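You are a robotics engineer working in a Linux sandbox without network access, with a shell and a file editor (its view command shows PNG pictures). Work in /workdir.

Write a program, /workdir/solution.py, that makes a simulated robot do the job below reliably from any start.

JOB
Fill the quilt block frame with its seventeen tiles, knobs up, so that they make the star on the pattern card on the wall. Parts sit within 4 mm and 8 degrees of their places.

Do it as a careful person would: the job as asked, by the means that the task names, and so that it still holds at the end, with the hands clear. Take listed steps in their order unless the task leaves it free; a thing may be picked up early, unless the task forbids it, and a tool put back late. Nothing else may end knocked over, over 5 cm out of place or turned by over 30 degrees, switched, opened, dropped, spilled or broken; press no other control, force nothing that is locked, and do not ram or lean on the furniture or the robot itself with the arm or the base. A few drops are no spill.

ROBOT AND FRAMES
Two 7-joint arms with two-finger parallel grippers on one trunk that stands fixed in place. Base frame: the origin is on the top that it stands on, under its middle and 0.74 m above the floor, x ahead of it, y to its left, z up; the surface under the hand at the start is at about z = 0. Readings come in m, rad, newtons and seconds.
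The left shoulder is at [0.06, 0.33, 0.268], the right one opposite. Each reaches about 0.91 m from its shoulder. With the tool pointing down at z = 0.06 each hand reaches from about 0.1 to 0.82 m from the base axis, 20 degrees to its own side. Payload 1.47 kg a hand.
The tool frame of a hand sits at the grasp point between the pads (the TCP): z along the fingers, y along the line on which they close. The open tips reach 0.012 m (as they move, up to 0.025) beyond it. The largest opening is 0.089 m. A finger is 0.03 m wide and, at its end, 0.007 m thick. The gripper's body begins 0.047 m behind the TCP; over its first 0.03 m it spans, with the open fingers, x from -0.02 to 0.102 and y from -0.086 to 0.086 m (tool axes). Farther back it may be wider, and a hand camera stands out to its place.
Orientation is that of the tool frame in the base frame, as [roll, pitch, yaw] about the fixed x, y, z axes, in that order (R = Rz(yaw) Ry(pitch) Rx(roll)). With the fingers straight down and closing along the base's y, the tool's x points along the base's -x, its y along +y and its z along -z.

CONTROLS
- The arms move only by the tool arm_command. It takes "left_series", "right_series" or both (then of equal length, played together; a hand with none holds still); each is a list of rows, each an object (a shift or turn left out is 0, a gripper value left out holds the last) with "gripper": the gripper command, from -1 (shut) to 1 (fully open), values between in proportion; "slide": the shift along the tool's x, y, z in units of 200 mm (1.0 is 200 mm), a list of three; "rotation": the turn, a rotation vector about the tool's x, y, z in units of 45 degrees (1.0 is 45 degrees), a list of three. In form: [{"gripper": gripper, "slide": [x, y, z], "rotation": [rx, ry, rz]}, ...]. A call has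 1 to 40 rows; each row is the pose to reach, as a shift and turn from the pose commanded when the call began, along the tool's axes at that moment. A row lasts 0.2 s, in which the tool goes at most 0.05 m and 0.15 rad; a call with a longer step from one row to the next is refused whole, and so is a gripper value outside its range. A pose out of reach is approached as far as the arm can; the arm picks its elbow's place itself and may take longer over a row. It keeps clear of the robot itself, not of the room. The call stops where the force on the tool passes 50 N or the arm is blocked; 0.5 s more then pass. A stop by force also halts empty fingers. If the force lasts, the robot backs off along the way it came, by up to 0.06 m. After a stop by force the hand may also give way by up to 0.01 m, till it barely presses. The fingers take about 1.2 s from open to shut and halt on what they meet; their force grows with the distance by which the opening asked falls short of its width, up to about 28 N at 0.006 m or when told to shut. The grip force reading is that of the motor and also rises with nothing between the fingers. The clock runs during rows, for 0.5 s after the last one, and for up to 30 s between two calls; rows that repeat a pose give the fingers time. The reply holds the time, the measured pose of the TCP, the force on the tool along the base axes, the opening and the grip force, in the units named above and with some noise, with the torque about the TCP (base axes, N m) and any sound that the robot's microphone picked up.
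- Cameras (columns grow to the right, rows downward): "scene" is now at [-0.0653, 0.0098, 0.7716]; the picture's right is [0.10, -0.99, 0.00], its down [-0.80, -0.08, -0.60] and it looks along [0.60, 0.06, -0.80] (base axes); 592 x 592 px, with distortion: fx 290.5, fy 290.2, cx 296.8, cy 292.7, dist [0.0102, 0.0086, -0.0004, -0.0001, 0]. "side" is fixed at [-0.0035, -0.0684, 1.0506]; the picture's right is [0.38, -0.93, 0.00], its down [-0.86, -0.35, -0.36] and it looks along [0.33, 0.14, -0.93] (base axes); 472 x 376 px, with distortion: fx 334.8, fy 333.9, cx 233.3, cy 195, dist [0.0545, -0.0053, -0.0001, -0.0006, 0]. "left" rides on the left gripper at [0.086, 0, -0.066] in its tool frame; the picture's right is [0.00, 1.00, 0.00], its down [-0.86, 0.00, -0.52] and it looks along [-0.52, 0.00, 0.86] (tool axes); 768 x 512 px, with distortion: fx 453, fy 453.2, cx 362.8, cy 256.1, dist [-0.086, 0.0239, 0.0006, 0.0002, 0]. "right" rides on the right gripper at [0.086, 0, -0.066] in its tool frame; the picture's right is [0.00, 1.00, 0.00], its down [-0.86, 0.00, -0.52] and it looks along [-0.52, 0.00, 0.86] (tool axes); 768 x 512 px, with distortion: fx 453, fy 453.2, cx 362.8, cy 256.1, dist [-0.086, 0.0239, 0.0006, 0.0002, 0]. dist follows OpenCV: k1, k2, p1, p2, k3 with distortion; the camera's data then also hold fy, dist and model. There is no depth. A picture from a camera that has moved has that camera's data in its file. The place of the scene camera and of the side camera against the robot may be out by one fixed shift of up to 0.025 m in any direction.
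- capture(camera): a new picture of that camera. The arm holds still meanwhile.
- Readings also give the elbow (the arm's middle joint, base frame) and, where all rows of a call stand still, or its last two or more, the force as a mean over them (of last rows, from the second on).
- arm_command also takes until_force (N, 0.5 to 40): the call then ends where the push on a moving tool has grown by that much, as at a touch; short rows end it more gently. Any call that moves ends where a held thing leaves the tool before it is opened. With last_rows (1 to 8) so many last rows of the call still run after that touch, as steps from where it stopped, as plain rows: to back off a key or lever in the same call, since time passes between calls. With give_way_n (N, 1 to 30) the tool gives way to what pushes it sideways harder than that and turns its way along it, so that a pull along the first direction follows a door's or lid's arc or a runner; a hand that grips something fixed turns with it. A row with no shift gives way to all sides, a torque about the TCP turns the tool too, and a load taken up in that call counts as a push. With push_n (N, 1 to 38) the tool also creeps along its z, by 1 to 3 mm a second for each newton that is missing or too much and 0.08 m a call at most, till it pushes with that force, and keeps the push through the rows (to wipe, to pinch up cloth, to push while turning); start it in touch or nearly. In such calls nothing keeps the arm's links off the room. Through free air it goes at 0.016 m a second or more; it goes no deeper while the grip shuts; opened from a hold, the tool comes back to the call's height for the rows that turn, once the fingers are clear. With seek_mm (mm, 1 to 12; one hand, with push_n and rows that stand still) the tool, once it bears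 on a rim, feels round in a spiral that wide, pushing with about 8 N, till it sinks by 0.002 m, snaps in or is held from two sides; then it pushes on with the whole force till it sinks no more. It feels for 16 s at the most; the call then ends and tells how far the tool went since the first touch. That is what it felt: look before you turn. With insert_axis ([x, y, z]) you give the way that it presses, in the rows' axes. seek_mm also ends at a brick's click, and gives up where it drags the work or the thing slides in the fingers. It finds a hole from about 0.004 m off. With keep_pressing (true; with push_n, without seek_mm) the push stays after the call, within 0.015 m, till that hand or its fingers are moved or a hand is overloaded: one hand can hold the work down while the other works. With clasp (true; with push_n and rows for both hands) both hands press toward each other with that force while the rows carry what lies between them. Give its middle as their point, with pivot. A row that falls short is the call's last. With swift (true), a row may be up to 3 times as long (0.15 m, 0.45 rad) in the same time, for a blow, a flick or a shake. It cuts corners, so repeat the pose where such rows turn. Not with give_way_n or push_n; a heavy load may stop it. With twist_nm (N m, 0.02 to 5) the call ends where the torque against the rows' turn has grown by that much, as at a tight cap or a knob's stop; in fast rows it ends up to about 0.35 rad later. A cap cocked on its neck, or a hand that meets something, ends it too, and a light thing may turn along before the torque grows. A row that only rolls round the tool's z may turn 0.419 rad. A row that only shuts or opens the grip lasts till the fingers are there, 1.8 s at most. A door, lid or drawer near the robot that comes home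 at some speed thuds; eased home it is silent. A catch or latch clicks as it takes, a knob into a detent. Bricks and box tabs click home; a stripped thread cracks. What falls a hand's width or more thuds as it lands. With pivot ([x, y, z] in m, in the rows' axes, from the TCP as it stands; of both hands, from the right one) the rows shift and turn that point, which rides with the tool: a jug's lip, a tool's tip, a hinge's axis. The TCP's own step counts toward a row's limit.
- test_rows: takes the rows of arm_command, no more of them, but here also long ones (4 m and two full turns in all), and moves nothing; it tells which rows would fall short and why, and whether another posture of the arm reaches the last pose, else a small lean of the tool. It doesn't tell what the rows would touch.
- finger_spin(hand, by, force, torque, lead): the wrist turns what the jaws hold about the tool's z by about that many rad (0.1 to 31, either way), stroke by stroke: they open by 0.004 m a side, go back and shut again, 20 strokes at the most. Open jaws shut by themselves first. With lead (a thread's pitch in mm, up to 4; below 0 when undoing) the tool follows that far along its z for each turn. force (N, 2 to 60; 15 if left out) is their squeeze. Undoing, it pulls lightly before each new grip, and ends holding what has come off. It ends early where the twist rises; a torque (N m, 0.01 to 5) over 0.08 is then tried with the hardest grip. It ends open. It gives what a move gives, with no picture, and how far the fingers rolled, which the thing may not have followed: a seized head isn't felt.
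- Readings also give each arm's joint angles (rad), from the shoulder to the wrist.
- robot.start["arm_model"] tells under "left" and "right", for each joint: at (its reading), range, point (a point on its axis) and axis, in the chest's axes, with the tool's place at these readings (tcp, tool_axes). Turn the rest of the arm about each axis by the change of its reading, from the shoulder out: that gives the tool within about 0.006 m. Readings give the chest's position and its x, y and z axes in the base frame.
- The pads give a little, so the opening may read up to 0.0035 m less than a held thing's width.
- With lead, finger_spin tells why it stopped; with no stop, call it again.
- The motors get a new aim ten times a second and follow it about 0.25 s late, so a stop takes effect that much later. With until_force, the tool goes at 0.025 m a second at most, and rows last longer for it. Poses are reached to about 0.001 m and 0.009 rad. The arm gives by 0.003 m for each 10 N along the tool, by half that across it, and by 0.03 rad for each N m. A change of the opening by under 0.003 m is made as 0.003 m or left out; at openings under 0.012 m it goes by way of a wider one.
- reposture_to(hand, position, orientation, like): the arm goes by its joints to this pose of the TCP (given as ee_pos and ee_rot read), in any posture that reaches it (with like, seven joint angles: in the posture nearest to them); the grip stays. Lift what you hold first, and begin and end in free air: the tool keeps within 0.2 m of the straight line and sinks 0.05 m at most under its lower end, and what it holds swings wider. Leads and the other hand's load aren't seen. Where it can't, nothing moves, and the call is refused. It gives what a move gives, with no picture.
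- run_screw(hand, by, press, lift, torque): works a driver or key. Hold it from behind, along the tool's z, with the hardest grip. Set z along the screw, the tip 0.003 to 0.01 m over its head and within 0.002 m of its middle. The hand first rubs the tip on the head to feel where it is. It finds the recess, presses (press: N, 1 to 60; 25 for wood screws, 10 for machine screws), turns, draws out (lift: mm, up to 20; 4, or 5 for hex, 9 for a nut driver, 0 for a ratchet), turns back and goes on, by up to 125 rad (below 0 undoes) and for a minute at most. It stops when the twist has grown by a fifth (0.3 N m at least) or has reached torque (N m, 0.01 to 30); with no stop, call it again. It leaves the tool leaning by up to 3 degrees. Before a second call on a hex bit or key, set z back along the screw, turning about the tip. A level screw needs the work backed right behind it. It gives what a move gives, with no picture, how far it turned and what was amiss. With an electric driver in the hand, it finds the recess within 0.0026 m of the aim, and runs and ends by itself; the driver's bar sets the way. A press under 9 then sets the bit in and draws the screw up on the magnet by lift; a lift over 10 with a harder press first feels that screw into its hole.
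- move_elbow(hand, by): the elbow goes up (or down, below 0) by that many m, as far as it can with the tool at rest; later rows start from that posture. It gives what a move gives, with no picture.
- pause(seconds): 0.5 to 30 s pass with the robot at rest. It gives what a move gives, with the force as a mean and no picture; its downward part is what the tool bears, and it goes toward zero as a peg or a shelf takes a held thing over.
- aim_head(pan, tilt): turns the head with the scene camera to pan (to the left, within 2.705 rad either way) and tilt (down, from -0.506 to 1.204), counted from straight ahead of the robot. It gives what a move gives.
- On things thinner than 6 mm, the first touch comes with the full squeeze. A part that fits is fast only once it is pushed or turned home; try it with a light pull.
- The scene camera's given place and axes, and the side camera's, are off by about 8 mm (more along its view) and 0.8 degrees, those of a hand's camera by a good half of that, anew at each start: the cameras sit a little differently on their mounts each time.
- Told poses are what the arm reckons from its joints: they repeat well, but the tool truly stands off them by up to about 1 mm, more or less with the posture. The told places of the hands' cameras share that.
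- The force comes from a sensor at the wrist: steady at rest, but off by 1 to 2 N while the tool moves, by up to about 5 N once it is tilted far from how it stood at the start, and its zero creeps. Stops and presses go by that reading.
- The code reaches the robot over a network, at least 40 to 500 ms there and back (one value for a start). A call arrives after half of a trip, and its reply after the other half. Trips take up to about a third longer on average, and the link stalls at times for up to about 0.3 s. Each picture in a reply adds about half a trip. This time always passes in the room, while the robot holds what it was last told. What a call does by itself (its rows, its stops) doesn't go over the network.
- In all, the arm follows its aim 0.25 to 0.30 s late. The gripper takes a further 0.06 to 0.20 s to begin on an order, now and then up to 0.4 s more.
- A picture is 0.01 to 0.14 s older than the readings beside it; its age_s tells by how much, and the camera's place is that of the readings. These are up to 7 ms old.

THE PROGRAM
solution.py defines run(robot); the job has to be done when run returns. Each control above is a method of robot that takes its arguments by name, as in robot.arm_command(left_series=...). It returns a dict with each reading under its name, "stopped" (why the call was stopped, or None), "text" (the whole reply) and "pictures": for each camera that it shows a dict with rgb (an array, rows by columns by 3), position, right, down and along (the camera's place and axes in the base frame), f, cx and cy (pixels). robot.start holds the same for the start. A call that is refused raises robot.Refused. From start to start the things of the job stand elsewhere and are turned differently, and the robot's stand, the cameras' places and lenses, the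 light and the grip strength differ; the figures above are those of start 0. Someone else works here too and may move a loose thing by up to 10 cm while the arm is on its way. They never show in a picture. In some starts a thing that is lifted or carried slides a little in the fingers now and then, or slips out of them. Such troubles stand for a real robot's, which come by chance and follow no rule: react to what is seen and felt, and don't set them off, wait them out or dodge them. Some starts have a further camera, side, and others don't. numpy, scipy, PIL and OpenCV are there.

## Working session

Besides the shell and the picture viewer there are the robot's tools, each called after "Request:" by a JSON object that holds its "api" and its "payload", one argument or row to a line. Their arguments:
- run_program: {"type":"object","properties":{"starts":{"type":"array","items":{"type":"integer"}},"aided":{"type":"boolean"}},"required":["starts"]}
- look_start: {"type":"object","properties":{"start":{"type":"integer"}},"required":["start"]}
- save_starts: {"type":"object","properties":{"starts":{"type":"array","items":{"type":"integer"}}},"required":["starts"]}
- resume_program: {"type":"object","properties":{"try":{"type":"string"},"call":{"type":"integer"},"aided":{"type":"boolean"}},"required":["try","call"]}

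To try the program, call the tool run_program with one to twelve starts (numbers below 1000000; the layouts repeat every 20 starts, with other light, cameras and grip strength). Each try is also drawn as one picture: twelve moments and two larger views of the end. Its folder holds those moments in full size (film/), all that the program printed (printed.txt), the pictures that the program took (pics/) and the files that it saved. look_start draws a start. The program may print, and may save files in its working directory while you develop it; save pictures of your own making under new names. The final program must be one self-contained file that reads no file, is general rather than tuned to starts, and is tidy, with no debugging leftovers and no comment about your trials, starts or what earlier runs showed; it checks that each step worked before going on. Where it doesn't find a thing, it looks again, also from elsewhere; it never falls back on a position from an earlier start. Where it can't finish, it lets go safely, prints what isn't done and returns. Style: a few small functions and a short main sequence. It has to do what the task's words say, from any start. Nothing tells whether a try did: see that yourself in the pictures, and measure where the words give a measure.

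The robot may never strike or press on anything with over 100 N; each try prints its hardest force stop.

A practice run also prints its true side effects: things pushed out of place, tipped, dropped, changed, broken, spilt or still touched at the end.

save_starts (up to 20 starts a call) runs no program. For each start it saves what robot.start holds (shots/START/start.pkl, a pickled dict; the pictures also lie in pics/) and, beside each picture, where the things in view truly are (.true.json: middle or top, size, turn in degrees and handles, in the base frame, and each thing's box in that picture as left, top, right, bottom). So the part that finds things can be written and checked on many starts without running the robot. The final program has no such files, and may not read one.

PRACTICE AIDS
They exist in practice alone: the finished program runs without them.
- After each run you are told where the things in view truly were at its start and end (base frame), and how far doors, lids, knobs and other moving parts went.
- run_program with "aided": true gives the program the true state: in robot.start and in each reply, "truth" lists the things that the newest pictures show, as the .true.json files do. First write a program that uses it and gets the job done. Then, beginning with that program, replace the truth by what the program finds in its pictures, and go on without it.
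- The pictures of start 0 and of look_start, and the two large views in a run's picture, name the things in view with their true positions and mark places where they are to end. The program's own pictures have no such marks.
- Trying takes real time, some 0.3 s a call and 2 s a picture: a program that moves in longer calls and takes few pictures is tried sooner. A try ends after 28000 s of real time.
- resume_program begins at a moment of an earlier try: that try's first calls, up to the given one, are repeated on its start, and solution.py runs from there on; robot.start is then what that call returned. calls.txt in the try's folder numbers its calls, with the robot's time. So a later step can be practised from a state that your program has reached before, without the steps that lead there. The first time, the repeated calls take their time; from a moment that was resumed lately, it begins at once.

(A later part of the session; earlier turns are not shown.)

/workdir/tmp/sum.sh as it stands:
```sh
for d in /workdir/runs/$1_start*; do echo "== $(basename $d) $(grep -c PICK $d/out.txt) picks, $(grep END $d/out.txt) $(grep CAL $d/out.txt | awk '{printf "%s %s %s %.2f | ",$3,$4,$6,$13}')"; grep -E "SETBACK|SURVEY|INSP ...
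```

Request:
{"api": "run_program", "payload": {
  "starts": [71,73,74,76,77,78,79,80,81,82,90,93]
}}

```text
start 71: the program ran to its end; ended at 780 s after 465 calls; force stops 0; side effects: none; picture: runs/020_start71/film.png
truly, at the start (base frame, m): large square tile middle [0.435, 0.11, 0.023], turned -90.0 degrees; small square tile middle [0.475, -0.29, 0.023], turned -90.0 degrees; large triangle tile middle [0.346, 0.115, 0.023], turned -45.0 degrees; blue triangle tile middle [0.472, 0.307, 0.023], turned -101.0 degrees; red triangle tile middle [0.523, 0.221, 0.023], turned -49.0 degrees; small square tile middle [0.385, -0.37, 0.023], turned -90.0 degrees; large triangle tile middle [0.271, 0.115, 0.023], turned -45.0 degrees; blue triangle tile middle [0.513, -0.439, 0.023], turned 24.0 degrees; red triangle tile middle [0.344, -0.293, 0.023], turned -147.0 degrees; small square tile middle [0.227, -0.264, 0.023], turned 71.0 degrees; large triangle tile middle [0.336, 0.349, 0.023], turned 31.0 degrees; blue triangle tile middle [0.349, -0.531, 0.023], turned -3.0 degrees; red triangle tile middle [0.457, -0.53, 0.023], turned -133.0 degrees; small square tile middle [0.217, -0.488, 0.023], turned 96.0 degrees; large triangle tile middle [0.178, 0.319, 0.019], turned 97.0 degrees; blue triangle tile middle [0.22, -0.342, 0.023], turned 9.0 degrees
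truly, at the end (base frame, m): large square tile middle [0.34, -0.101, 0.031], turned -90.0 degrees; small square tile middle [0.264, -0.024, 0.031], turned 0.0 degrees; large triangle tile middle [0.44, -0.1, 0.031], turned -45.0 degrees; blue triangle tile middle [0.366, -0.176, 0.031], turned -180.0 degrees; red triangle tile middle [0.264, -0.074, 0.031], turned 179.0 degrees; small square tile middle [0.264, -0.176, 0.031], turned -90.0 degrees; large triangle tile middle [0.341, 0.0, 0.031], turned 45.0 degrees; blue triangle tile middle [0.314, -0.025, 0.031], turned 1.0 degrees; red triangle tile middle [0.415, -0.125, 0.031], turned 1.0 degrees; small square tile middle [0.415, -0.025, 0.031], turned 90.0 degrees; large triangle tile middle [0.239, -0.1, 0.031], turned 135.0 degrees; blue triangle tile middle [0.264, -0.126, 0.031], turned 90.0 degrees; red triangle tile middle [0.314, -0.176, 0.031], turned -90.0 degrees; small square tile middle [0.415, -0.176, 0.031], turned -180.0 degrees; large triangle tile middle [0.339, -0.201, 0.031], turned -135.0 degrees; blue triangle tile middle [0.416, -0.074, 0.031], turned -89.0 degrees
Looking again: the right arm fell short: stopped in row 6 (right hand): the held thing left the tool; the commanded pose is now the measured one
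Looking again: the fingers missed a green square
Looking again: the right arm fell short: stopped (right hand): the held thing left the tool; the commanded pose is now the measured one
Done: all seventeen tiles sit in the frame as on the card.

start 73: the program ran to its end; ended at 763 s after 393 calls; force stops 0; side effects: none; picture: runs/020_start73/film.png
truly, at the start (base frame, m): large square tile middle [0.435, 0.21, 0.023], turned -90.0 degrees; small square tile middle [0.475, -0.19, 0.023], turned -90.0 degrees; large triangle tile middle [0.346, 0.215, 0.023], turned -45.0 degrees; blue triangle tile middle [0.384, 0.448, 0.023], turned -169.0 degrees; red triangle tile middle [0.55, 0.265, 0.0], turned -83.0 degrees; small square tile middle [0.228, -0.358, 0.023], turned -34.0 degrees; large triangle tile middle [0.224, 0.229, 0.023], turned 18.0 degrees; blue triangle tile middle [0.452, -0.262, 0.023], turned 30.0 degrees; red triangle tile middle [0.397, -0.182, 0.023], turned 90.0 degrees; small square tile middle [0.185, -0.173, 0.02], turned -27.0 degrees; large triangle tile middle [0.309, 0.35, 0.023], turned 135.0 degrees; blue triangle tile middle [0.316, -0.182, 0.023], turned -150.0 degrees; red triangle tile middle [0.297, -0.283, 0.023], turned 180.0 degrees; small square tile middle [0.415, -0.448, 0.023], turned -15.0 degrees; large triangle tile middle [0.177, 0.364, 0.019], turned 176.0 degrees; blue triangle tile middle [0.488, -0.359, 0.023], turned 42.0 degrees
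truly, at the end (base frame, m): large square tile middle [0.34, 0.0, 0.031], turned -91.0 degrees; small square tile middle [0.416, 0.075, 0.031], turned -90.0 degrees; large triangle tile middle [0.44, 0.0, 0.031], turned -45.0 degrees; blue triangle tile middle [0.365, -0.076, 0.031], turned -180.0 degrees; red triangle tile middle [0.415, -0.027, 0.031], turned 0.0 degrees; small square tile middle [0.265, -0.076, 0.031], turned 0.0 degrees; large triangle tile middle [0.34, 0.1, 0.031], turned 45.0 degrees; blue triangle tile middle [0.315, 0.075, 0.031], turned 1.0 degrees; red triangle tile middle [0.365, 0.075, 0.031], turned 90.0 degrees; small square tile middle [0.265, 0.075, 0.031], turned 0.0 degrees; large triangle tile middle [0.24, -0.001, 0.031], turned 135.0 degrees; blue triangle tile middle [0.415, 0.025, 0.031], turned -91.0 degrees; red triangle tile middle [0.264, 0.025, 0.031], turned 179.0 degrees; small square tile middle [0.416, -0.076, 0.031], turned 0.0 degrees; large triangle tile middle [0.339, -0.1, 0.031], turned -135.0 degrees; blue triangle tile middle [0.265, -0.026, 0.031], turned 90.0 degrees
Looking again: a red triangle has to be set down and gripped anew
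Done: all seventeen tiles sit in the frame as on the card.

start 74: the program ran to its end; ended at 683 s after 420 calls; force stops 0; side effects: none; picture: runs/020_start74/film.png
truly, at the start (base frame, m): large square tile middle [0.385, 0.11, 0.023], turned -90.0 degrees; small square tile middle [0.425, -0.29, 0.023], turned -90.0 degrees; large triangle tile middle [0.296, 0.115, 0.023], turned -45.0 degrees; blue triangle tile middle [0.453, 0.279, 0.023], turned -41.0 degrees; red triangle tile middle [0.322, 0.361, 0.023], turned 48.0 degrees; small square tile middle [0.243, -0.53, 0.023], turned 88.0 degrees; large triangle tile middle [0.159, 0.113, 0.023], turned -173.0 degrees; blue triangle tile middle [0.423, -0.373, 0.023], turned -90.0 degrees; red triangle tile middle [0.347, -0.282, 0.023], turned 90.0 degrees; small square tile middle [0.164, -0.295, 0.023], turned -91.0 degrees; large triangle tile middle [0.259, 0.25, 0.023], turned 135.0 degrees; blue triangle tile middle [0.158, -0.477, 0.023], turned -118.0 degrees; red triangle tile middle [0.216, -0.37, 0.023], turned 8.0 degrees; small square tile middle [0.265, -0.46, 0.023], turned -90.0 degrees; large triangle tile middle [0.148, 0.216, 0.022], turned -16.0 degrees; blue triangle tile middle [0.438, -0.48, 0.023], turned -167.0 degrees
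truly, at the end (base frame, m): large square tile middle [0.29, -0.1, 0.031], turned -90.0 degrees; small square tile middle [0.365, -0.025, 0.031], turned -90.0 degrees; large triangle tile middle [0.39, -0.101, 0.031], turned -45.0 degrees; blue triangle tile middle [0.314, -0.176, 0.031], turned 180.0 degrees; red triangle tile middle [0.264, -0.176, 0.031], turned -90.0 degrees; small square tile middle [0.214, -0.176, 0.031], turned 180.0 degrees; large triangle tile middle [0.289, 0.0, 0.031], turned 45.0 degrees; blue triangle tile middle [0.366, -0.075, 0.031], turned -89.0 degrees; red triangle tile middle [0.366, -0.127, 0.031], turned 0.0 degrees; small square tile middle [0.365, -0.176, 0.031], turned -90.0 degrees; large triangle tile middle [0.189, -0.101, 0.031], turned 135.0 degrees; blue triangle tile middle [0.263, -0.025, 0.031], turned 0.0 degrees; red triangle tile middle [0.315, -0.025, 0.031], turned 90.0 degrees; small square tile middle [0.214, -0.025, 0.031], turned 0.0 degrees; large triangle tile middle [0.29, -0.201, 0.031], turned -135.0 degrees; blue triangle tile middle [0.214, -0.126, 0.031], turned 90.0 degrees
Looking again: a green square is not seen where it was
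Looking again: the fingers missed a cream triangle
Done: all seventeen tiles sit in the frame as on the card.

start 76: the program ran to its end; ended at 561 s after 343 calls; force stops 0; side effects: none; picture: runs/020_start76/film.png
truly, at the start (base frame, m): large square tile middle [0.435, 0.21, 0.023], turned -90.0 degrees; small square tile middle [0.519, 0.052, 0.023], turned 16.0 degrees; large triangle tile middle [0.362, 0.49, 0.016], turned 28.0 degrees; blue triangle tile middle [0.525, 0.418, 0.022], turned 39.0 degrees; red triangle tile middle [0.468, 0.307, 0.023], turned -90.0 degrees; small square tile middle [0.385, -0.27, 0.023], turned -90.0 degrees; large triangle tile middle [0.223, 0.177, 0.023], turned 159.0 degrees; blue triangle tile middle [0.518, -0.27, 0.023], turned -123.0 degrees; red triangle tile middle [0.527, -0.044, 0.023], turned -93.0 degrees; small square tile middle [0.317, -0.459, 0.023], turned -91.0 degrees; large triangle tile middle [0.309, 0.35, 0.023], turned 135.0 degrees; blue triangle tile middle [0.291, -0.171, 0.023], turned -21.0 degrees; red triangle tile middle [0.297, -0.283, 0.023], turned 180.0 degrees; small square tile middle [0.202, -0.274, 0.023], turned 18.0 degrees; large triangle tile middle [0.202, 0.408, 0.023], turned 173.0 degrees; blue triangle tile middle [0.212, -0.36, 0.023], turned -149.0 degrees
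truly, at the end (base frame, m): large square tile middle [0.341, -0.001, 0.031], turned -91.0 degrees; small square tile middle [0.415, 0.075, 0.031], turned 0.0 degrees; large triangle tile middle [0.341, -0.101, 0.031], turned -135.0 degrees; blue triangle tile middle [0.366, -0.076, 0.031], turned -180.0 degrees; red triangle tile middle [0.265, 0.026, 0.031], turned 180.0 degrees; small square tile middle [0.264, 0.075, 0.031], turned 0.0 degrees; large triangle tile middle [0.44, 0.001, 0.031], turned -45.0 degrees; blue triangle tile middle [0.314, 0.075, 0.031], turned 0.0 degrees; red triangle tile middle [0.416, -0.025, 0.031], turned 0.0 degrees; small square tile middle [0.416, -0.076, 0.031], turned 0.0 degrees; large triangle tile middle [0.34, 0.1, 0.031], turned 45.0 degrees; blue triangle tile middle [0.415, 0.025, 0.031], turned -91.0 degrees; red triangle tile middle [0.365, 0.076, 0.031], turned 90.0 degrees; small square tile middle [0.264, -0.076, 0.031], turned 90.0 degrees; large triangle tile middle [0.24, 0.0, 0.031], turned 135.0 degrees; blue triangle tile middle [0.264, -0.025, 0.031], turned 90.0 degrees
Done: all seventeen tiles sit in the frame as on the card.

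start 77: the program ran to its end; ended at 637 s after 379 calls; force stops 0; side effects: none; picture: runs/020_start77/film.png
truly, at the start (base frame, m): large square tile middle [0.435, 0.26, 0.023], turned -90.0 degrees; small square tile middle [0.475, -0.14, 0.023], turned -90.0 degrees; large triangle tile middle [0.346, 0.265, 0.023], turned -45.0 degrees; blue triangle tile middle [0.513, 0.492, 0.023], turned 14.0 degrees; red triangle tile middle [0.539, 0.338, 0.02], turned -152.0 degrees; small square tile middle [0.276, -0.373, 0.023], turned -89.0 degrees; large triangle tile middle [0.201, 0.276, 0.023], turned 92.0 degrees; blue triangle tile middle [0.475, -0.263, 0.023], turned -77.0 degrees; red triangle tile middle [0.397, -0.132, 0.023], turned 90.0 degrees; small square tile middle [0.187, -0.302, 0.02], turned -177.0 degrees; large triangle tile middle [0.36, 0.525, 0.023], turned 46.0 degrees; blue triangle tile middle [0.377, -0.397, 0.023], turned -166.0 degrees; red triangle tile middle [0.295, -0.158, 0.023], turned 31.0 degrees; small square tile middle [0.36, -0.303, 0.023], turned -105.0 degrees; large triangle tile middle [0.167, 0.454, 0.018], turned 178.0 degrees; blue triangle tile middle [0.191, -0.136, 0.02], turned -11.0 degrees
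truly, at the end (base frame, m): large square tile middle [0.339, 0.051, 0.031], turned -91.0 degrees; small square tile middle [0.415, 0.125, 0.031], turned -90.0 degrees; large triangle tile middle [0.44, 0.05, 0.031], turned -45.0 degrees; blue triangle tile middle [0.365, -0.026, 0.031], turned -180.0 degrees; red triangle tile middle [0.264, 0.076, 0.031], turned 179.0 degrees; small square tile middle [0.415, -0.026, 0.031], turned 0.0 degrees; large triangle tile middle [0.34, 0.15, 0.031], turned 45.0 degrees; blue triangle tile middle [0.314, 0.126, 0.031], turned 0.0 degrees; red triangle tile middle [0.415, 0.024, 0.031], turned 0.0 degrees; small square tile middle [0.264, -0.025, 0.031], turned -90.0 degrees; large triangle tile middle [0.239, 0.05, 0.031], turned 135.0 degrees; blue triangle tile middle [0.264, 0.025, 0.031], turned 90.0 degrees; red triangle tile middle [0.365, 0.126, 0.031], turned 89.0 degrees; small square tile middle [0.264, 0.126, 0.031], turned -90.0 degrees; large triangle tile middle [0.34, -0.05, 0.031], turned -135.0 degrees; blue triangle tile middle [0.415, 0.075, 0.031], turned -90.0 degrees
Looking again: a green square has to be set down and gripped anew
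Done: all seventeen tiles sit in the frame as on the card.

start 78: the program ran to its end; ended at 504 s after 334 calls; force stops 0; side effects: none; picture: runs/020_start78/film.png
truly, at the start (base frame, m): large square tile middle [0.435, 0.21, 0.023], turned -90.0 degrees; small square tile middle [0.515, -0.113, 0.023], turned -31.0 degrees; large triangle tile middle [0.346, 0.215, 0.023], turned -45.0 degrees; blue triangle tile middle [0.474, 0.411, 0.023], turned 47.0 degrees; red triangle tile middle [0.497, 0.337, 0.023], turned -2.0 degrees; small square tile middle [0.277, -0.177, 0.023], turned 21.0 degrees; large triangle tile middle [0.199, 0.176, 0.023], turned -11.0 degrees; blue triangle tile middle [0.473, -0.273, 0.023], turned -90.0 degrees; red triangle tile middle [0.397, -0.182, 0.023], turned 90.0 degrees; small square tile middle [0.19, -0.255, 0.021], turned -36.0 degrees; large triangle tile middle [0.354, 0.361, 0.023], turned 56.0 degrees; blue triangle tile middle [0.326, -0.445, 0.023], turned -163.0 degrees; red triangle tile middle [0.315, -0.332, 0.023], turned 95.0 degrees; small square tile middle [0.42, -0.348, 0.023], turned -161.0 degrees; large triangle tile middle [0.226, 0.35, 0.023], turned 135.0 degrees; blue triangle tile middle [0.213, -0.377, 0.023], turned 131.0 degrees
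truly, at the end (base frame, m): large square tile middle [0.34, 0.0, 0.031], turned -91.0 degrees; small square tile middle [0.264, 0.075, 0.031], turned 0.0 degrees; large triangle tile middle [0.44, 0.0, 0.031], turned -45.0 degrees; blue triangle tile middle [0.264, -0.025, 0.031], turned 90.0 degrees; red triangle tile middle [0.264, 0.026, 0.031], turned 180.0 degrees; small square tile middle [0.416, 0.075, 0.031], turned 0.0 degrees; large triangle tile middle [0.338, 0.1, 0.031], turned 45.0 degrees; blue triangle tile middle [0.416, 0.025, 0.031], turned -90.0 degrees; red triangle tile middle [0.416, -0.026, 0.031], turned -1.0 degrees; small square tile middle [0.264, -0.076, 0.031], turned 0.0 degrees; large triangle tile middle [0.239, 0.0, 0.031], turned 135.0 degrees; blue triangle tile middle [0.365, -0.076, 0.031], turned -179.0 degrees; red triangle tile middle [0.366, 0.075, 0.031], turned 90.0 degrees; small square tile middle [0.415, -0.076, 0.031], turned -90.0 degrees; large triangle tile middle [0.34, -0.101, 0.031], turned -135.0 degrees; blue triangle tile middle [0.314, 0.075, 0.031], turned 0.0 degrees
Done: all seventeen tiles sit in the frame as on the card.

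start 79: the program ran to its end; ended at 623 s after 334 calls; force stops 0; side effects: none; picture: runs/020_start79/film.png
truly, at the start (base frame, m): large square tile middle [0.408, 0.315, 0.023], turned -7.0 degrees; small square tile middle [0.405, -0.09, 0.023], turned 54.0 degrees; large triangle tile middle [0.217, 0.561, 0.023], turned 44.0 degrees; blue triangle tile middle [0.517, 0.336, 0.023], turned -27.0 degrees; red triangle tile middle [0.408, 0.434, 0.023], turned 66.0 degrees; small square tile middle [0.385, -0.17, 0.023], turned -90.0 degrees; large triangle tile middle [0.259, 0.275, 0.023], turned 163.0 degrees; blue triangle tile middle [0.503, -0.271, 0.023], turned -126.0 degrees; red triangle tile middle [0.507, 0.029, 0.023], turned 34.0 degrees; small square tile middle [0.22, -0.076, 0.023], turned -36.0 degrees; large triangle tile middle [0.309, 0.45, 0.023], turned 135.0 degrees; blue triangle tile middle [0.323, -0.077, 0.023], turned 0.0 degrees; red triangle tile middle [0.297, -0.183, 0.023], turned 180.0 degrees; small square tile middle [0.471, -0.173, 0.023], turned -139.0 degrees; large triangle tile middle [0.195, 0.44, 0.018], turned -39.0 degrees; blue triangle tile middle [0.437, -0.351, 0.023], turned -142.0 degrees
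truly, at the end (base frame, m): large square tile middle [0.339, 0.101, 0.031], turned 0.0 degrees; small square tile middle [0.415, 0.175, 0.031], turned 90.0 degrees; large triangle tile middle [0.34, 0.0, 0.031], turned -135.0 degrees; blue triangle tile middle [0.315, 0.176, 0.031], turned 0.0 degrees; red triangle tile middle [0.264, 0.125, 0.031], turned 180.0 degrees; small square tile middle [0.264, 0.024, 0.031], turned -90.0 degrees; large triangle tile middle [0.44, 0.1, 0.031], turned -45.0 degrees; blue triangle tile middle [0.264, 0.075, 0.031], turned 90.0 degrees; red triangle tile middle [0.415, 0.074, 0.031], turned 0.0 degrees; small square tile middle [0.264, 0.176, 0.031], turned 0.0 degrees; large triangle tile middle [0.34, 0.2, 0.031], turned 45.0 degrees; blue triangle tile middle [0.414, 0.126, 0.031], turned -90.0 degrees; red triangle tile middle [0.364, 0.175, 0.031], turned 90.0 degrees; small square tile middle [0.415, 0.024, 0.031], turned -90.0 degrees; large triangle tile middle [0.24, 0.1, 0.031], turned 135.0 degrees; blue triangle tile middle [0.364, 0.024, 0.031], turned -180.0 degrees
Done: all seventeen tiles sit in the frame as on the card.

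start 80: the program ran to its end; ended at 577 s after 376 calls; force stops 0; side effects: none; picture: runs/020_start80/film.png
truly, at the start (base frame, m): large square tile middle [0.481, 0.193, 0.023], turned 110.0 degrees; small square tile middle [0.475, -0.19, 0.023], turned -90.0 degrees; large triangle tile middle [0.346, 0.215, 0.023], turned -45.0 degrees; blue triangle tile middle [0.41, 0.461, 0.023], turned 13.0 degrees; red triangle tile middle [0.507, 0.322, 0.023], turned 150.0 degrees; small square tile middle [0.421, -0.433, 0.023], turned 59.0 degrees; large triangle tile middle [0.219, 0.197, 0.023], turned -30.0 degrees; blue triangle tile middle [0.517, -0.304, 0.023], turned -71.0 degrees; red triangle tile middle [0.397, -0.182, 0.023], turned 90.0 degrees; small square tile middle [0.238, -0.19, 0.023], turned -90.0 degrees; large triangle tile middle [0.36, 0.338, 0.023], turned -152.0 degrees; blue triangle tile middle [0.323, -0.177, 0.023], turned 0.0 degrees; red triangle tile middle [0.289, -0.283, 0.023], turned -38.0 degrees; small square tile middle [0.219, -0.389, 0.023], turned 43.0 degrees; large triangle tile middle [0.168, 0.438, 0.013], turned 124.0 degrees; blue triangle tile middle [0.327, -0.388, 0.023], turned -90.0 degrees
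truly, at the end (base frame, m): large square tile middle [0.34, 0.0, 0.031], turned 90.0 degrees; small square tile middle [0.264, 0.075, 0.031], turned 0.0 degrees; large triangle tile middle [0.44, 0.0, 0.031], turned -45.0 degrees; blue triangle tile middle [0.364, -0.076, 0.031], turned 180.0 degrees; red triangle tile middle [0.315, -0.075, 0.031], turned -90.0 degrees; small square tile middle [0.416, -0.076, 0.031], turned 90.0 degrees; large triangle tile middle [0.339, 0.1, 0.031], turned 45.0 degrees; blue triangle tile middle [0.315, 0.076, 0.031], turned 0.0 degrees; red triangle tile middle [0.415, -0.026, 0.031], turned -2.0 degrees; small square tile middle [0.415, 0.074, 0.031], turned -90.0 degrees; large triangle tile middle [0.239, -0.001, 0.031], turned 135.0 degrees; blue triangle tile middle [0.414, 0.025, 0.031], turned -90.0 degrees; red triangle tile middle [0.365, 0.076, 0.031], turned 90.0 degrees; small square tile middle [0.264, -0.076, 0.031], turned 90.0 degrees; large triangle tile middle [0.339, -0.1, 0.031], turned -135.0 degrees; blue triangle tile middle [0.264, -0.026, 0.031], turned 90.0 degrees
Looking again: a cream triangle has to be set down and gripped anew
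Done: all seventeen tiles sit in the frame as on the card.

start 81: the program ran to its end; ended at 621 s after 379 calls; force stops 0; side effects: none; picture: runs/020_start81/film.png
truly, at the start (base frame, m): large square tile middle [0.435, 0.11, 0.023], turned -90.0 degrees; small square tile middle [0.51, -0.3, 0.023], turned -48.0 degrees; large triangle tile middle [0.308, 0.264, 0.023], turned -32.0 degrees; blue triangle tile middle [0.422, 0.283, 0.023], turned 90.0 degrees; red triangle tile middle [0.468, 0.207, 0.023], turned -90.0 degrees; small square tile middle [0.235, -0.29, 0.023], turned -61.0 degrees; large triangle tile middle [0.217, 0.085, 0.023], turned 8.0 degrees; blue triangle tile middle [0.534, -0.412, 0.02], turned 83.0 degrees; red triangle tile middle [0.397, -0.282, 0.023], turned 90.0 degrees; small square tile middle [0.365, -0.542, 0.023], turned -52.0 degrees; large triangle tile middle [0.178, 0.188, 0.015], turned 127.0 degrees; blue triangle tile middle [0.323, -0.277, 0.023], turned 0.0 degrees; red triangle tile middle [0.297, -0.383, 0.023], turned 180.0 degrees; small square tile middle [0.238, -0.477, 0.023], turned 47.0 degrees; large triangle tile middle [0.364, 0.384, 0.019], turned 105.0 degrees; blue triangle tile middle [0.24, -0.364, 0.023], turned 0.0 degrees
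truly, at the end (base frame, m): large square tile middle [0.339, -0.1, 0.031], turned -90.0 degrees; small square tile middle [0.264, -0.024, 0.031], turned 0.0 degrees; large triangle tile middle [0.24, -0.1, 0.031], turned 135.0 degrees; blue triangle tile middle [0.264, -0.125, 0.031], turned 90.0 degrees; red triangle tile middle [0.264, -0.074, 0.031], turned 180.0 degrees; small square tile middle [0.416, -0.024, 0.031], turned 0.0 degrees; large triangle tile middle [0.44, -0.099, 0.031], turned -45.0 degrees; blue triangle tile middle [0.366, -0.175, 0.031], turned 179.0 degrees; red triangle tile middle [0.415, -0.125, 0.031], turned 0.0 degrees; small square tile middle [0.416, -0.176, 0.031], turned 0.0 degrees; large triangle tile middle [0.339, 0.0, 0.031], turned 45.0 degrees; blue triangle tile middle [0.416, -0.074, 0.031], turned -90.0 degrees; red triangle tile middle [0.365, -0.024, 0.031], turned 90.0 degrees; small square tile middle [0.265, -0.176, 0.031], turned 90.0 degrees; large triangle tile middle [0.341, -0.2, 0.031], turned -135.0 degrees; blue triangle tile middle [0.314, -0.024, 0.031], turned 0.0 degrees
Looking again: the fingers missed a cream triangle
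Done: all seventeen tiles sit in the frame as on the card.

start 82: the program ran to its end; ended at 630 s after 377 calls; force stops 0; side effects: none; picture: runs/020_start82/film.png
truly, at the start (base frame, m): large square tile middle [0.519, 0.262, 0.023], turned -175.0 degrees; small square tile middle [0.525, 0.033, 0.022], turned -90.0 degrees; large triangle tile middle [0.346, 0.265, 0.023], turned -45.0 degrees; blue triangle tile middle [0.474, 0.405, 0.023], turned -4.0 degrees; red triangle tile middle [0.554, 0.372, 0.013], turned -55.0 degrees; small square tile middle [0.385, -0.22, 0.023], turned -90.0 degrees; large triangle tile middle [0.209, 0.26, 0.023], turned 59.0 degrees; blue triangle tile middle [0.473, -0.223, 0.023], turned -90.0 degrees; red triangle tile middle [0.397, -0.132, 0.023], turned 90.0 degrees; small square tile middle [0.488, -0.322, 0.023], turned -143.0 degrees; large triangle tile middle [0.309, 0.4, 0.023], turned 135.0 degrees; blue triangle tile middle [0.311, -0.22, 0.023], turned -140.0 degrees; red triangle tile middle [0.381, -0.401, 0.023], turned 143.0 degrees; small square tile middle [0.216, -0.275, 0.023], turned -91.0 degrees; large triangle tile middle [0.186, 0.42, 0.023], turned 153.0 degrees; blue triangle tile middle [0.208, -0.17, 0.023], turned 99.0 degrees
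truly, at the end (base frame, m): large square tile middle [0.34, 0.049, 0.031], turned 179.0 degrees; small square tile middle [0.415, 0.125, 0.031], turned -90.0 degrees; large triangle tile middle [0.44, 0.048, 0.031], turned -45.0 degrees; blue triangle tile middle [0.365, -0.026, 0.031], turned 180.0 degrees; red triangle tile middle [0.264, 0.074, 0.031], turned 180.0 degrees; small square tile middle [0.264, 0.125, 0.031], turned 0.0 degrees; large triangle tile middle [0.34, 0.15, 0.031], turned 45.0 degrees; blue triangle tile middle [0.263, 0.024, 0.031], turned 91.0 degrees; red triangle tile middle [0.415, 0.024, 0.031], turned 0.0 degrees; small square tile middle [0.415, -0.026, 0.031], turned -90.0 degrees; large triangle tile middle [0.239, 0.049, 0.031], turned 135.0 degrees; blue triangle tile middle [0.415, 0.075, 0.031], turned -90.0 degrees; red triangle tile middle [0.313, -0.026, 0.031], turned -90.0 degrees; small square tile middle [0.264, -0.026, 0.031], turned -90.0 degrees; large triangle tile middle [0.339, -0.051, 0.031], turned -135.0 degrees; blue triangle tile middle [0.313, 0.126, 0.031], turned 1.0 degrees
Looking again: the fingers missed a green square
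Done: all seventeen tiles sit in the frame as on the card.

start 90: the program ran to its end; ended at 575 s after 334 calls; force stops 0; side effects: none; picture: runs/020_start90/film.png
truly, at the start (base frame, m): large square tile middle [0.435, 0.26, 0.023], turned -90.0 degrees; small square tile middle [0.503, 0.045, 0.023], turned 89.0 degrees; large triangle tile middle [0.346, 0.265, 0.023], turned -45.0 degrees; blue triangle tile middle [0.431, 0.451, 0.023], turned -97.0 degrees; red triangle tile middle [0.468, 0.357, 0.023], turned -90.0 degrees; small square tile middle [0.385, -0.22, 0.023], turned -90.0 degrees; large triangle tile middle [0.271, 0.265, 0.023], turned -45.0 degrees; blue triangle tile middle [0.48, -0.234, 0.023], turned 118.0 degrees; red triangle tile middle [0.397, -0.132, 0.023], turned 90.0 degrees; small square tile middle [0.21, -0.149, 0.023], turned -59.0 degrees; large triangle tile middle [0.297, 0.519, 0.023], turned 21.0 degrees; blue triangle tile middle [0.259, -0.383, 0.023], turned 91.0 degrees; red triangle tile middle [0.214, -0.301, 0.023], turned 39.0 degrees; small square tile middle [0.314, -0.196, 0.023], turned -158.0 degrees; large triangle tile middle [0.226, 0.4, 0.023], turned 135.0 degrees; blue triangle tile middle [0.496, -0.357, 0.023], turned -59.0 degrees
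truly, at the end (base frame, m): large square tile middle [0.339, 0.05, 0.031], turned -90.0 degrees; small square tile middle [0.415, 0.125, 0.031], turned 90.0 degrees; large triangle tile middle [0.44, 0.05, 0.031], turned -45.0 degrees; blue triangle tile middle [0.313, 0.125, 0.031], turned 0.0 degrees; red triangle tile middle [0.366, 0.126, 0.031], turned 90.0 degrees; small square tile middle [0.415, -0.026, 0.031], turned -90.0 degrees; large triangle tile middle [0.339, 0.15, 0.031], turned 45.0 degrees; blue triangle tile middle [0.416, 0.076, 0.031], turned -90.0 degrees; red triangle tile middle [0.416, 0.024, 0.031], turned -1.0 degrees; small square tile middle [0.264, 0.125, 0.031], turned 0.0 degrees; large triangle tile middle [0.34, -0.05, 0.031], turned -135.0 degrees; blue triangle tile middle [0.366, -0.026, 0.031], turned -179.0 degrees; red triangle tile middle [0.264, 0.076, 0.031], turned 180.0 degrees; small square tile middle [0.264, -0.026, 0.031], turned -90.0 degrees; large triangle tile middle [0.239, 0.05, 0.031], turned 135.0 degrees; blue triangle tile middle [0.264, 0.025, 0.031], turned 91.0 degrees
Done: all seventeen tiles sit in the frame as on the card.

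start 93: the program ran to its end; ended at 701 s after 470 calls; force stops 0; side effects: none; picture: runs/020_start93/film.png
truly, at the start (base frame, m): large square tile middle [0.435, 0.21, 0.023], turned -90.0 degrees; small square tile middle [0.475, -0.19, 0.023], turned -90.0 degrees; large triangle tile middle [0.346, 0.215, 0.023], turned -45.0 degrees; blue triangle tile middle [0.384, 0.448, 0.023], turned -169.0 degrees; red triangle tile middle [0.55, 0.265, 0.0], turned -83.0 degrees; small square tile middle [0.228, -0.358, 0.023], turned -34.0 degrees; large triangle tile middle [0.224, 0.229, 0.023], turned 18.0 degrees; blue triangle tile middle [0.452, -0.262, 0.023], turned 30.0 degrees; red triangle tile middle [0.397, -0.182, 0.023], turned 90.0 degrees; small square tile middle [0.185, -0.173, 0.02], turned -27.0 degrees; large triangle tile middle [0.309, 0.35, 0.023], turned 135.0 degrees; blue triangle tile middle [0.316, -0.182, 0.023], turned -150.0 degrees; red triangle tile middle [0.297, -0.283, 0.023], turned 180.0 degrees; small square tile middle [0.415, -0.448, 0.023], turned -15.0 degrees; large triangle tile middle [0.177, 0.364, 0.019], turned 176.0 degrees; blue triangle tile middle [0.488, -0.359, 0.023], turned 42.0 degrees
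truly, at the end (base frame, m): large square tile middle [0.34, 0.0, 0.031], turned -91.0 degrees; small square tile middle [0.415, 0.075, 0.031], turned -90.0 degrees; large triangle tile middle [0.44, 0.0, 0.031], turned -45.0 degrees; blue triangle tile middle [0.366, -0.075, 0.031], turned 179.0 degrees; red triangle tile middle [0.414, -0.026, 0.031], turned 0.0 degrees; small square tile middle [0.264, -0.076, 0.031], turned 0.0 degrees; large triangle tile middle [0.34, 0.1, 0.031], turned 45.0 degrees; blue triangle tile middle [0.314, 0.075, 0.031], turned 0.0 degrees; red triangle tile middle [0.365, 0.076, 0.031], turned 90.0 degrees; small square tile middle [0.264, 0.075, 0.031], turned 0.0 degrees; large triangle tile middle [0.24, 0.0, 0.031], turned 135.0 degrees; blue triangle tile middle [0.415, 0.026, 0.031], turned -91.0 degrees; red triangle tile middle [0.264, 0.026, 0.031], turned 179.0 degrees; small square tile middle [0.415, -0.076, 0.031], turned 0.0 degrees; large triangle tile middle [0.34, -0.1, 0.031], turned -135.0 degrees; blue triangle tile middle [0.264, -0.026, 0.031], turned 91.0 degrees
Looking again: a red triangle has to be set down and gripped anew
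Looking again: a red triangle has to be set down and gripped anew
Looking again: the fingers missed a red triangle
Done: all seventeen tiles sit in the frame as on the card.
```

```bash
cd /workdir/tmp; sh sum.sh 020 | cut -c1-600
```

```text
== 020_start71 20 picks,  833 END (340.1 -100.6 y0.0 0.97 | (340.3 -100.4 y0.0 0.96 | 
[17 + 0];the right arm fell short: stopped in row 6 (right hand): the held thing left the tool; the;-----------------;[17 + 0];the fingers missed a green square;gg---------------;[15 + 2];the right arm fell short: stopped (right hand): the held thing left the tool; the commande;ggggccccbbbbr----;[4 + 13];ggggccccbbbbrrrry;
== 020_start73 17 picks,  785 END (339.4 -0.1 y-0.0 0.98 | (339.4 0.0 y0.0 0.97 | 
[17 + 0];a red triangle has to be set down and gripped anew;-----------------;[17 + 0];ggggccccbbbbrrrry;
== 020_start74 19 picks,  760 END (289.3 -100.7 y-0.0 0.97 | (289.3 -100.5 y-0.0 0.97 | 
[17 + 0];a green square is not seen where it was;-----------------;[17 + 0];the fingers missed a cream triangle;gggg-------------;[13 + 4];ggggccccbbbbrrrry;
== 020_start76 17 picks,  655 END (340.0 -0.4 y0.0 0.96 | (339.3 -0.1 y-0.1 0.96 | 
[17 + 0];ggggccccbbbbrrrry;
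== 020_start77 18 picks,  706 END (339.8 50.2 y-0.0 0.95 | (340.0 49.8 y-0.0 0.97 | 
[17 + 0];a green square has to be set down and gripped anew;gg---------------;[15 + 2];ggggccccbbbbrrrry;
== 020_start78 17 picks,  617 END (339.6 -0.8 y-0.0 0.90 | (339.8 -1.2 y-0.1 0.96 | 
[17 + 0];ggggccccbbbbrrrry;
== 020_start79 17 picks,  662 END (339.2 99.6 y-0.1 0.95 | (339.3 99.6 y0.0 0.98 | 
[17 + 0];ggggccccbbbbrrrry;
== 020_start80 18 picks,  679 END (339.4 -0.1 y-0.1 0.97 | (339.6 -0.4 y-0.1 0.97 | 
[17 + 0];a cream triangle has to be set down and gripped anew;ggggccc----------;[10 + 7];ggggccccbbbbrrrry;
== 020_start81 19 picks,  688 END (339.6 -99.8 y-0.0 0.97 | (339.5 -100.2 y0.0 0.95 | 
[17 + 0];the fingers missed a cream triangle;ggggccc----------;[10 + 7];ggggccccbbbbrrrry;
== 020_start82 18 picks,  699 END (340.3 49.2 y0.0 0.95 | (339.8 49.6 y-0.0 0.97 | 
[17 + 0];the fingers missed a green square;ggg--------------;[14 + 3];ggggccccbbbbrrrry;
== 020_start90 17 picks,  640 END (339.3 49.7 y-0.0 0.96 | (338.7 50.0 y0.1 0.98 | 
[17 + 0];ggggccccbbbbrrrry;
== 020_start93 18 picks,  771 END (340.1 -0.2 y-0.0 0.97 | (339.4 -0.9 y-0.0 0.97 | 
[17 + 0];a red triangle has to be set down and gripped anew;-----------------;[17 + 0];a red triangle has to be set down and gripped anew;-----------------;[17 + 0];the fingers missed a red triangle;ggggccccbbbbrr---;[3 + 14];ggggccccbbbbrrrry;
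```

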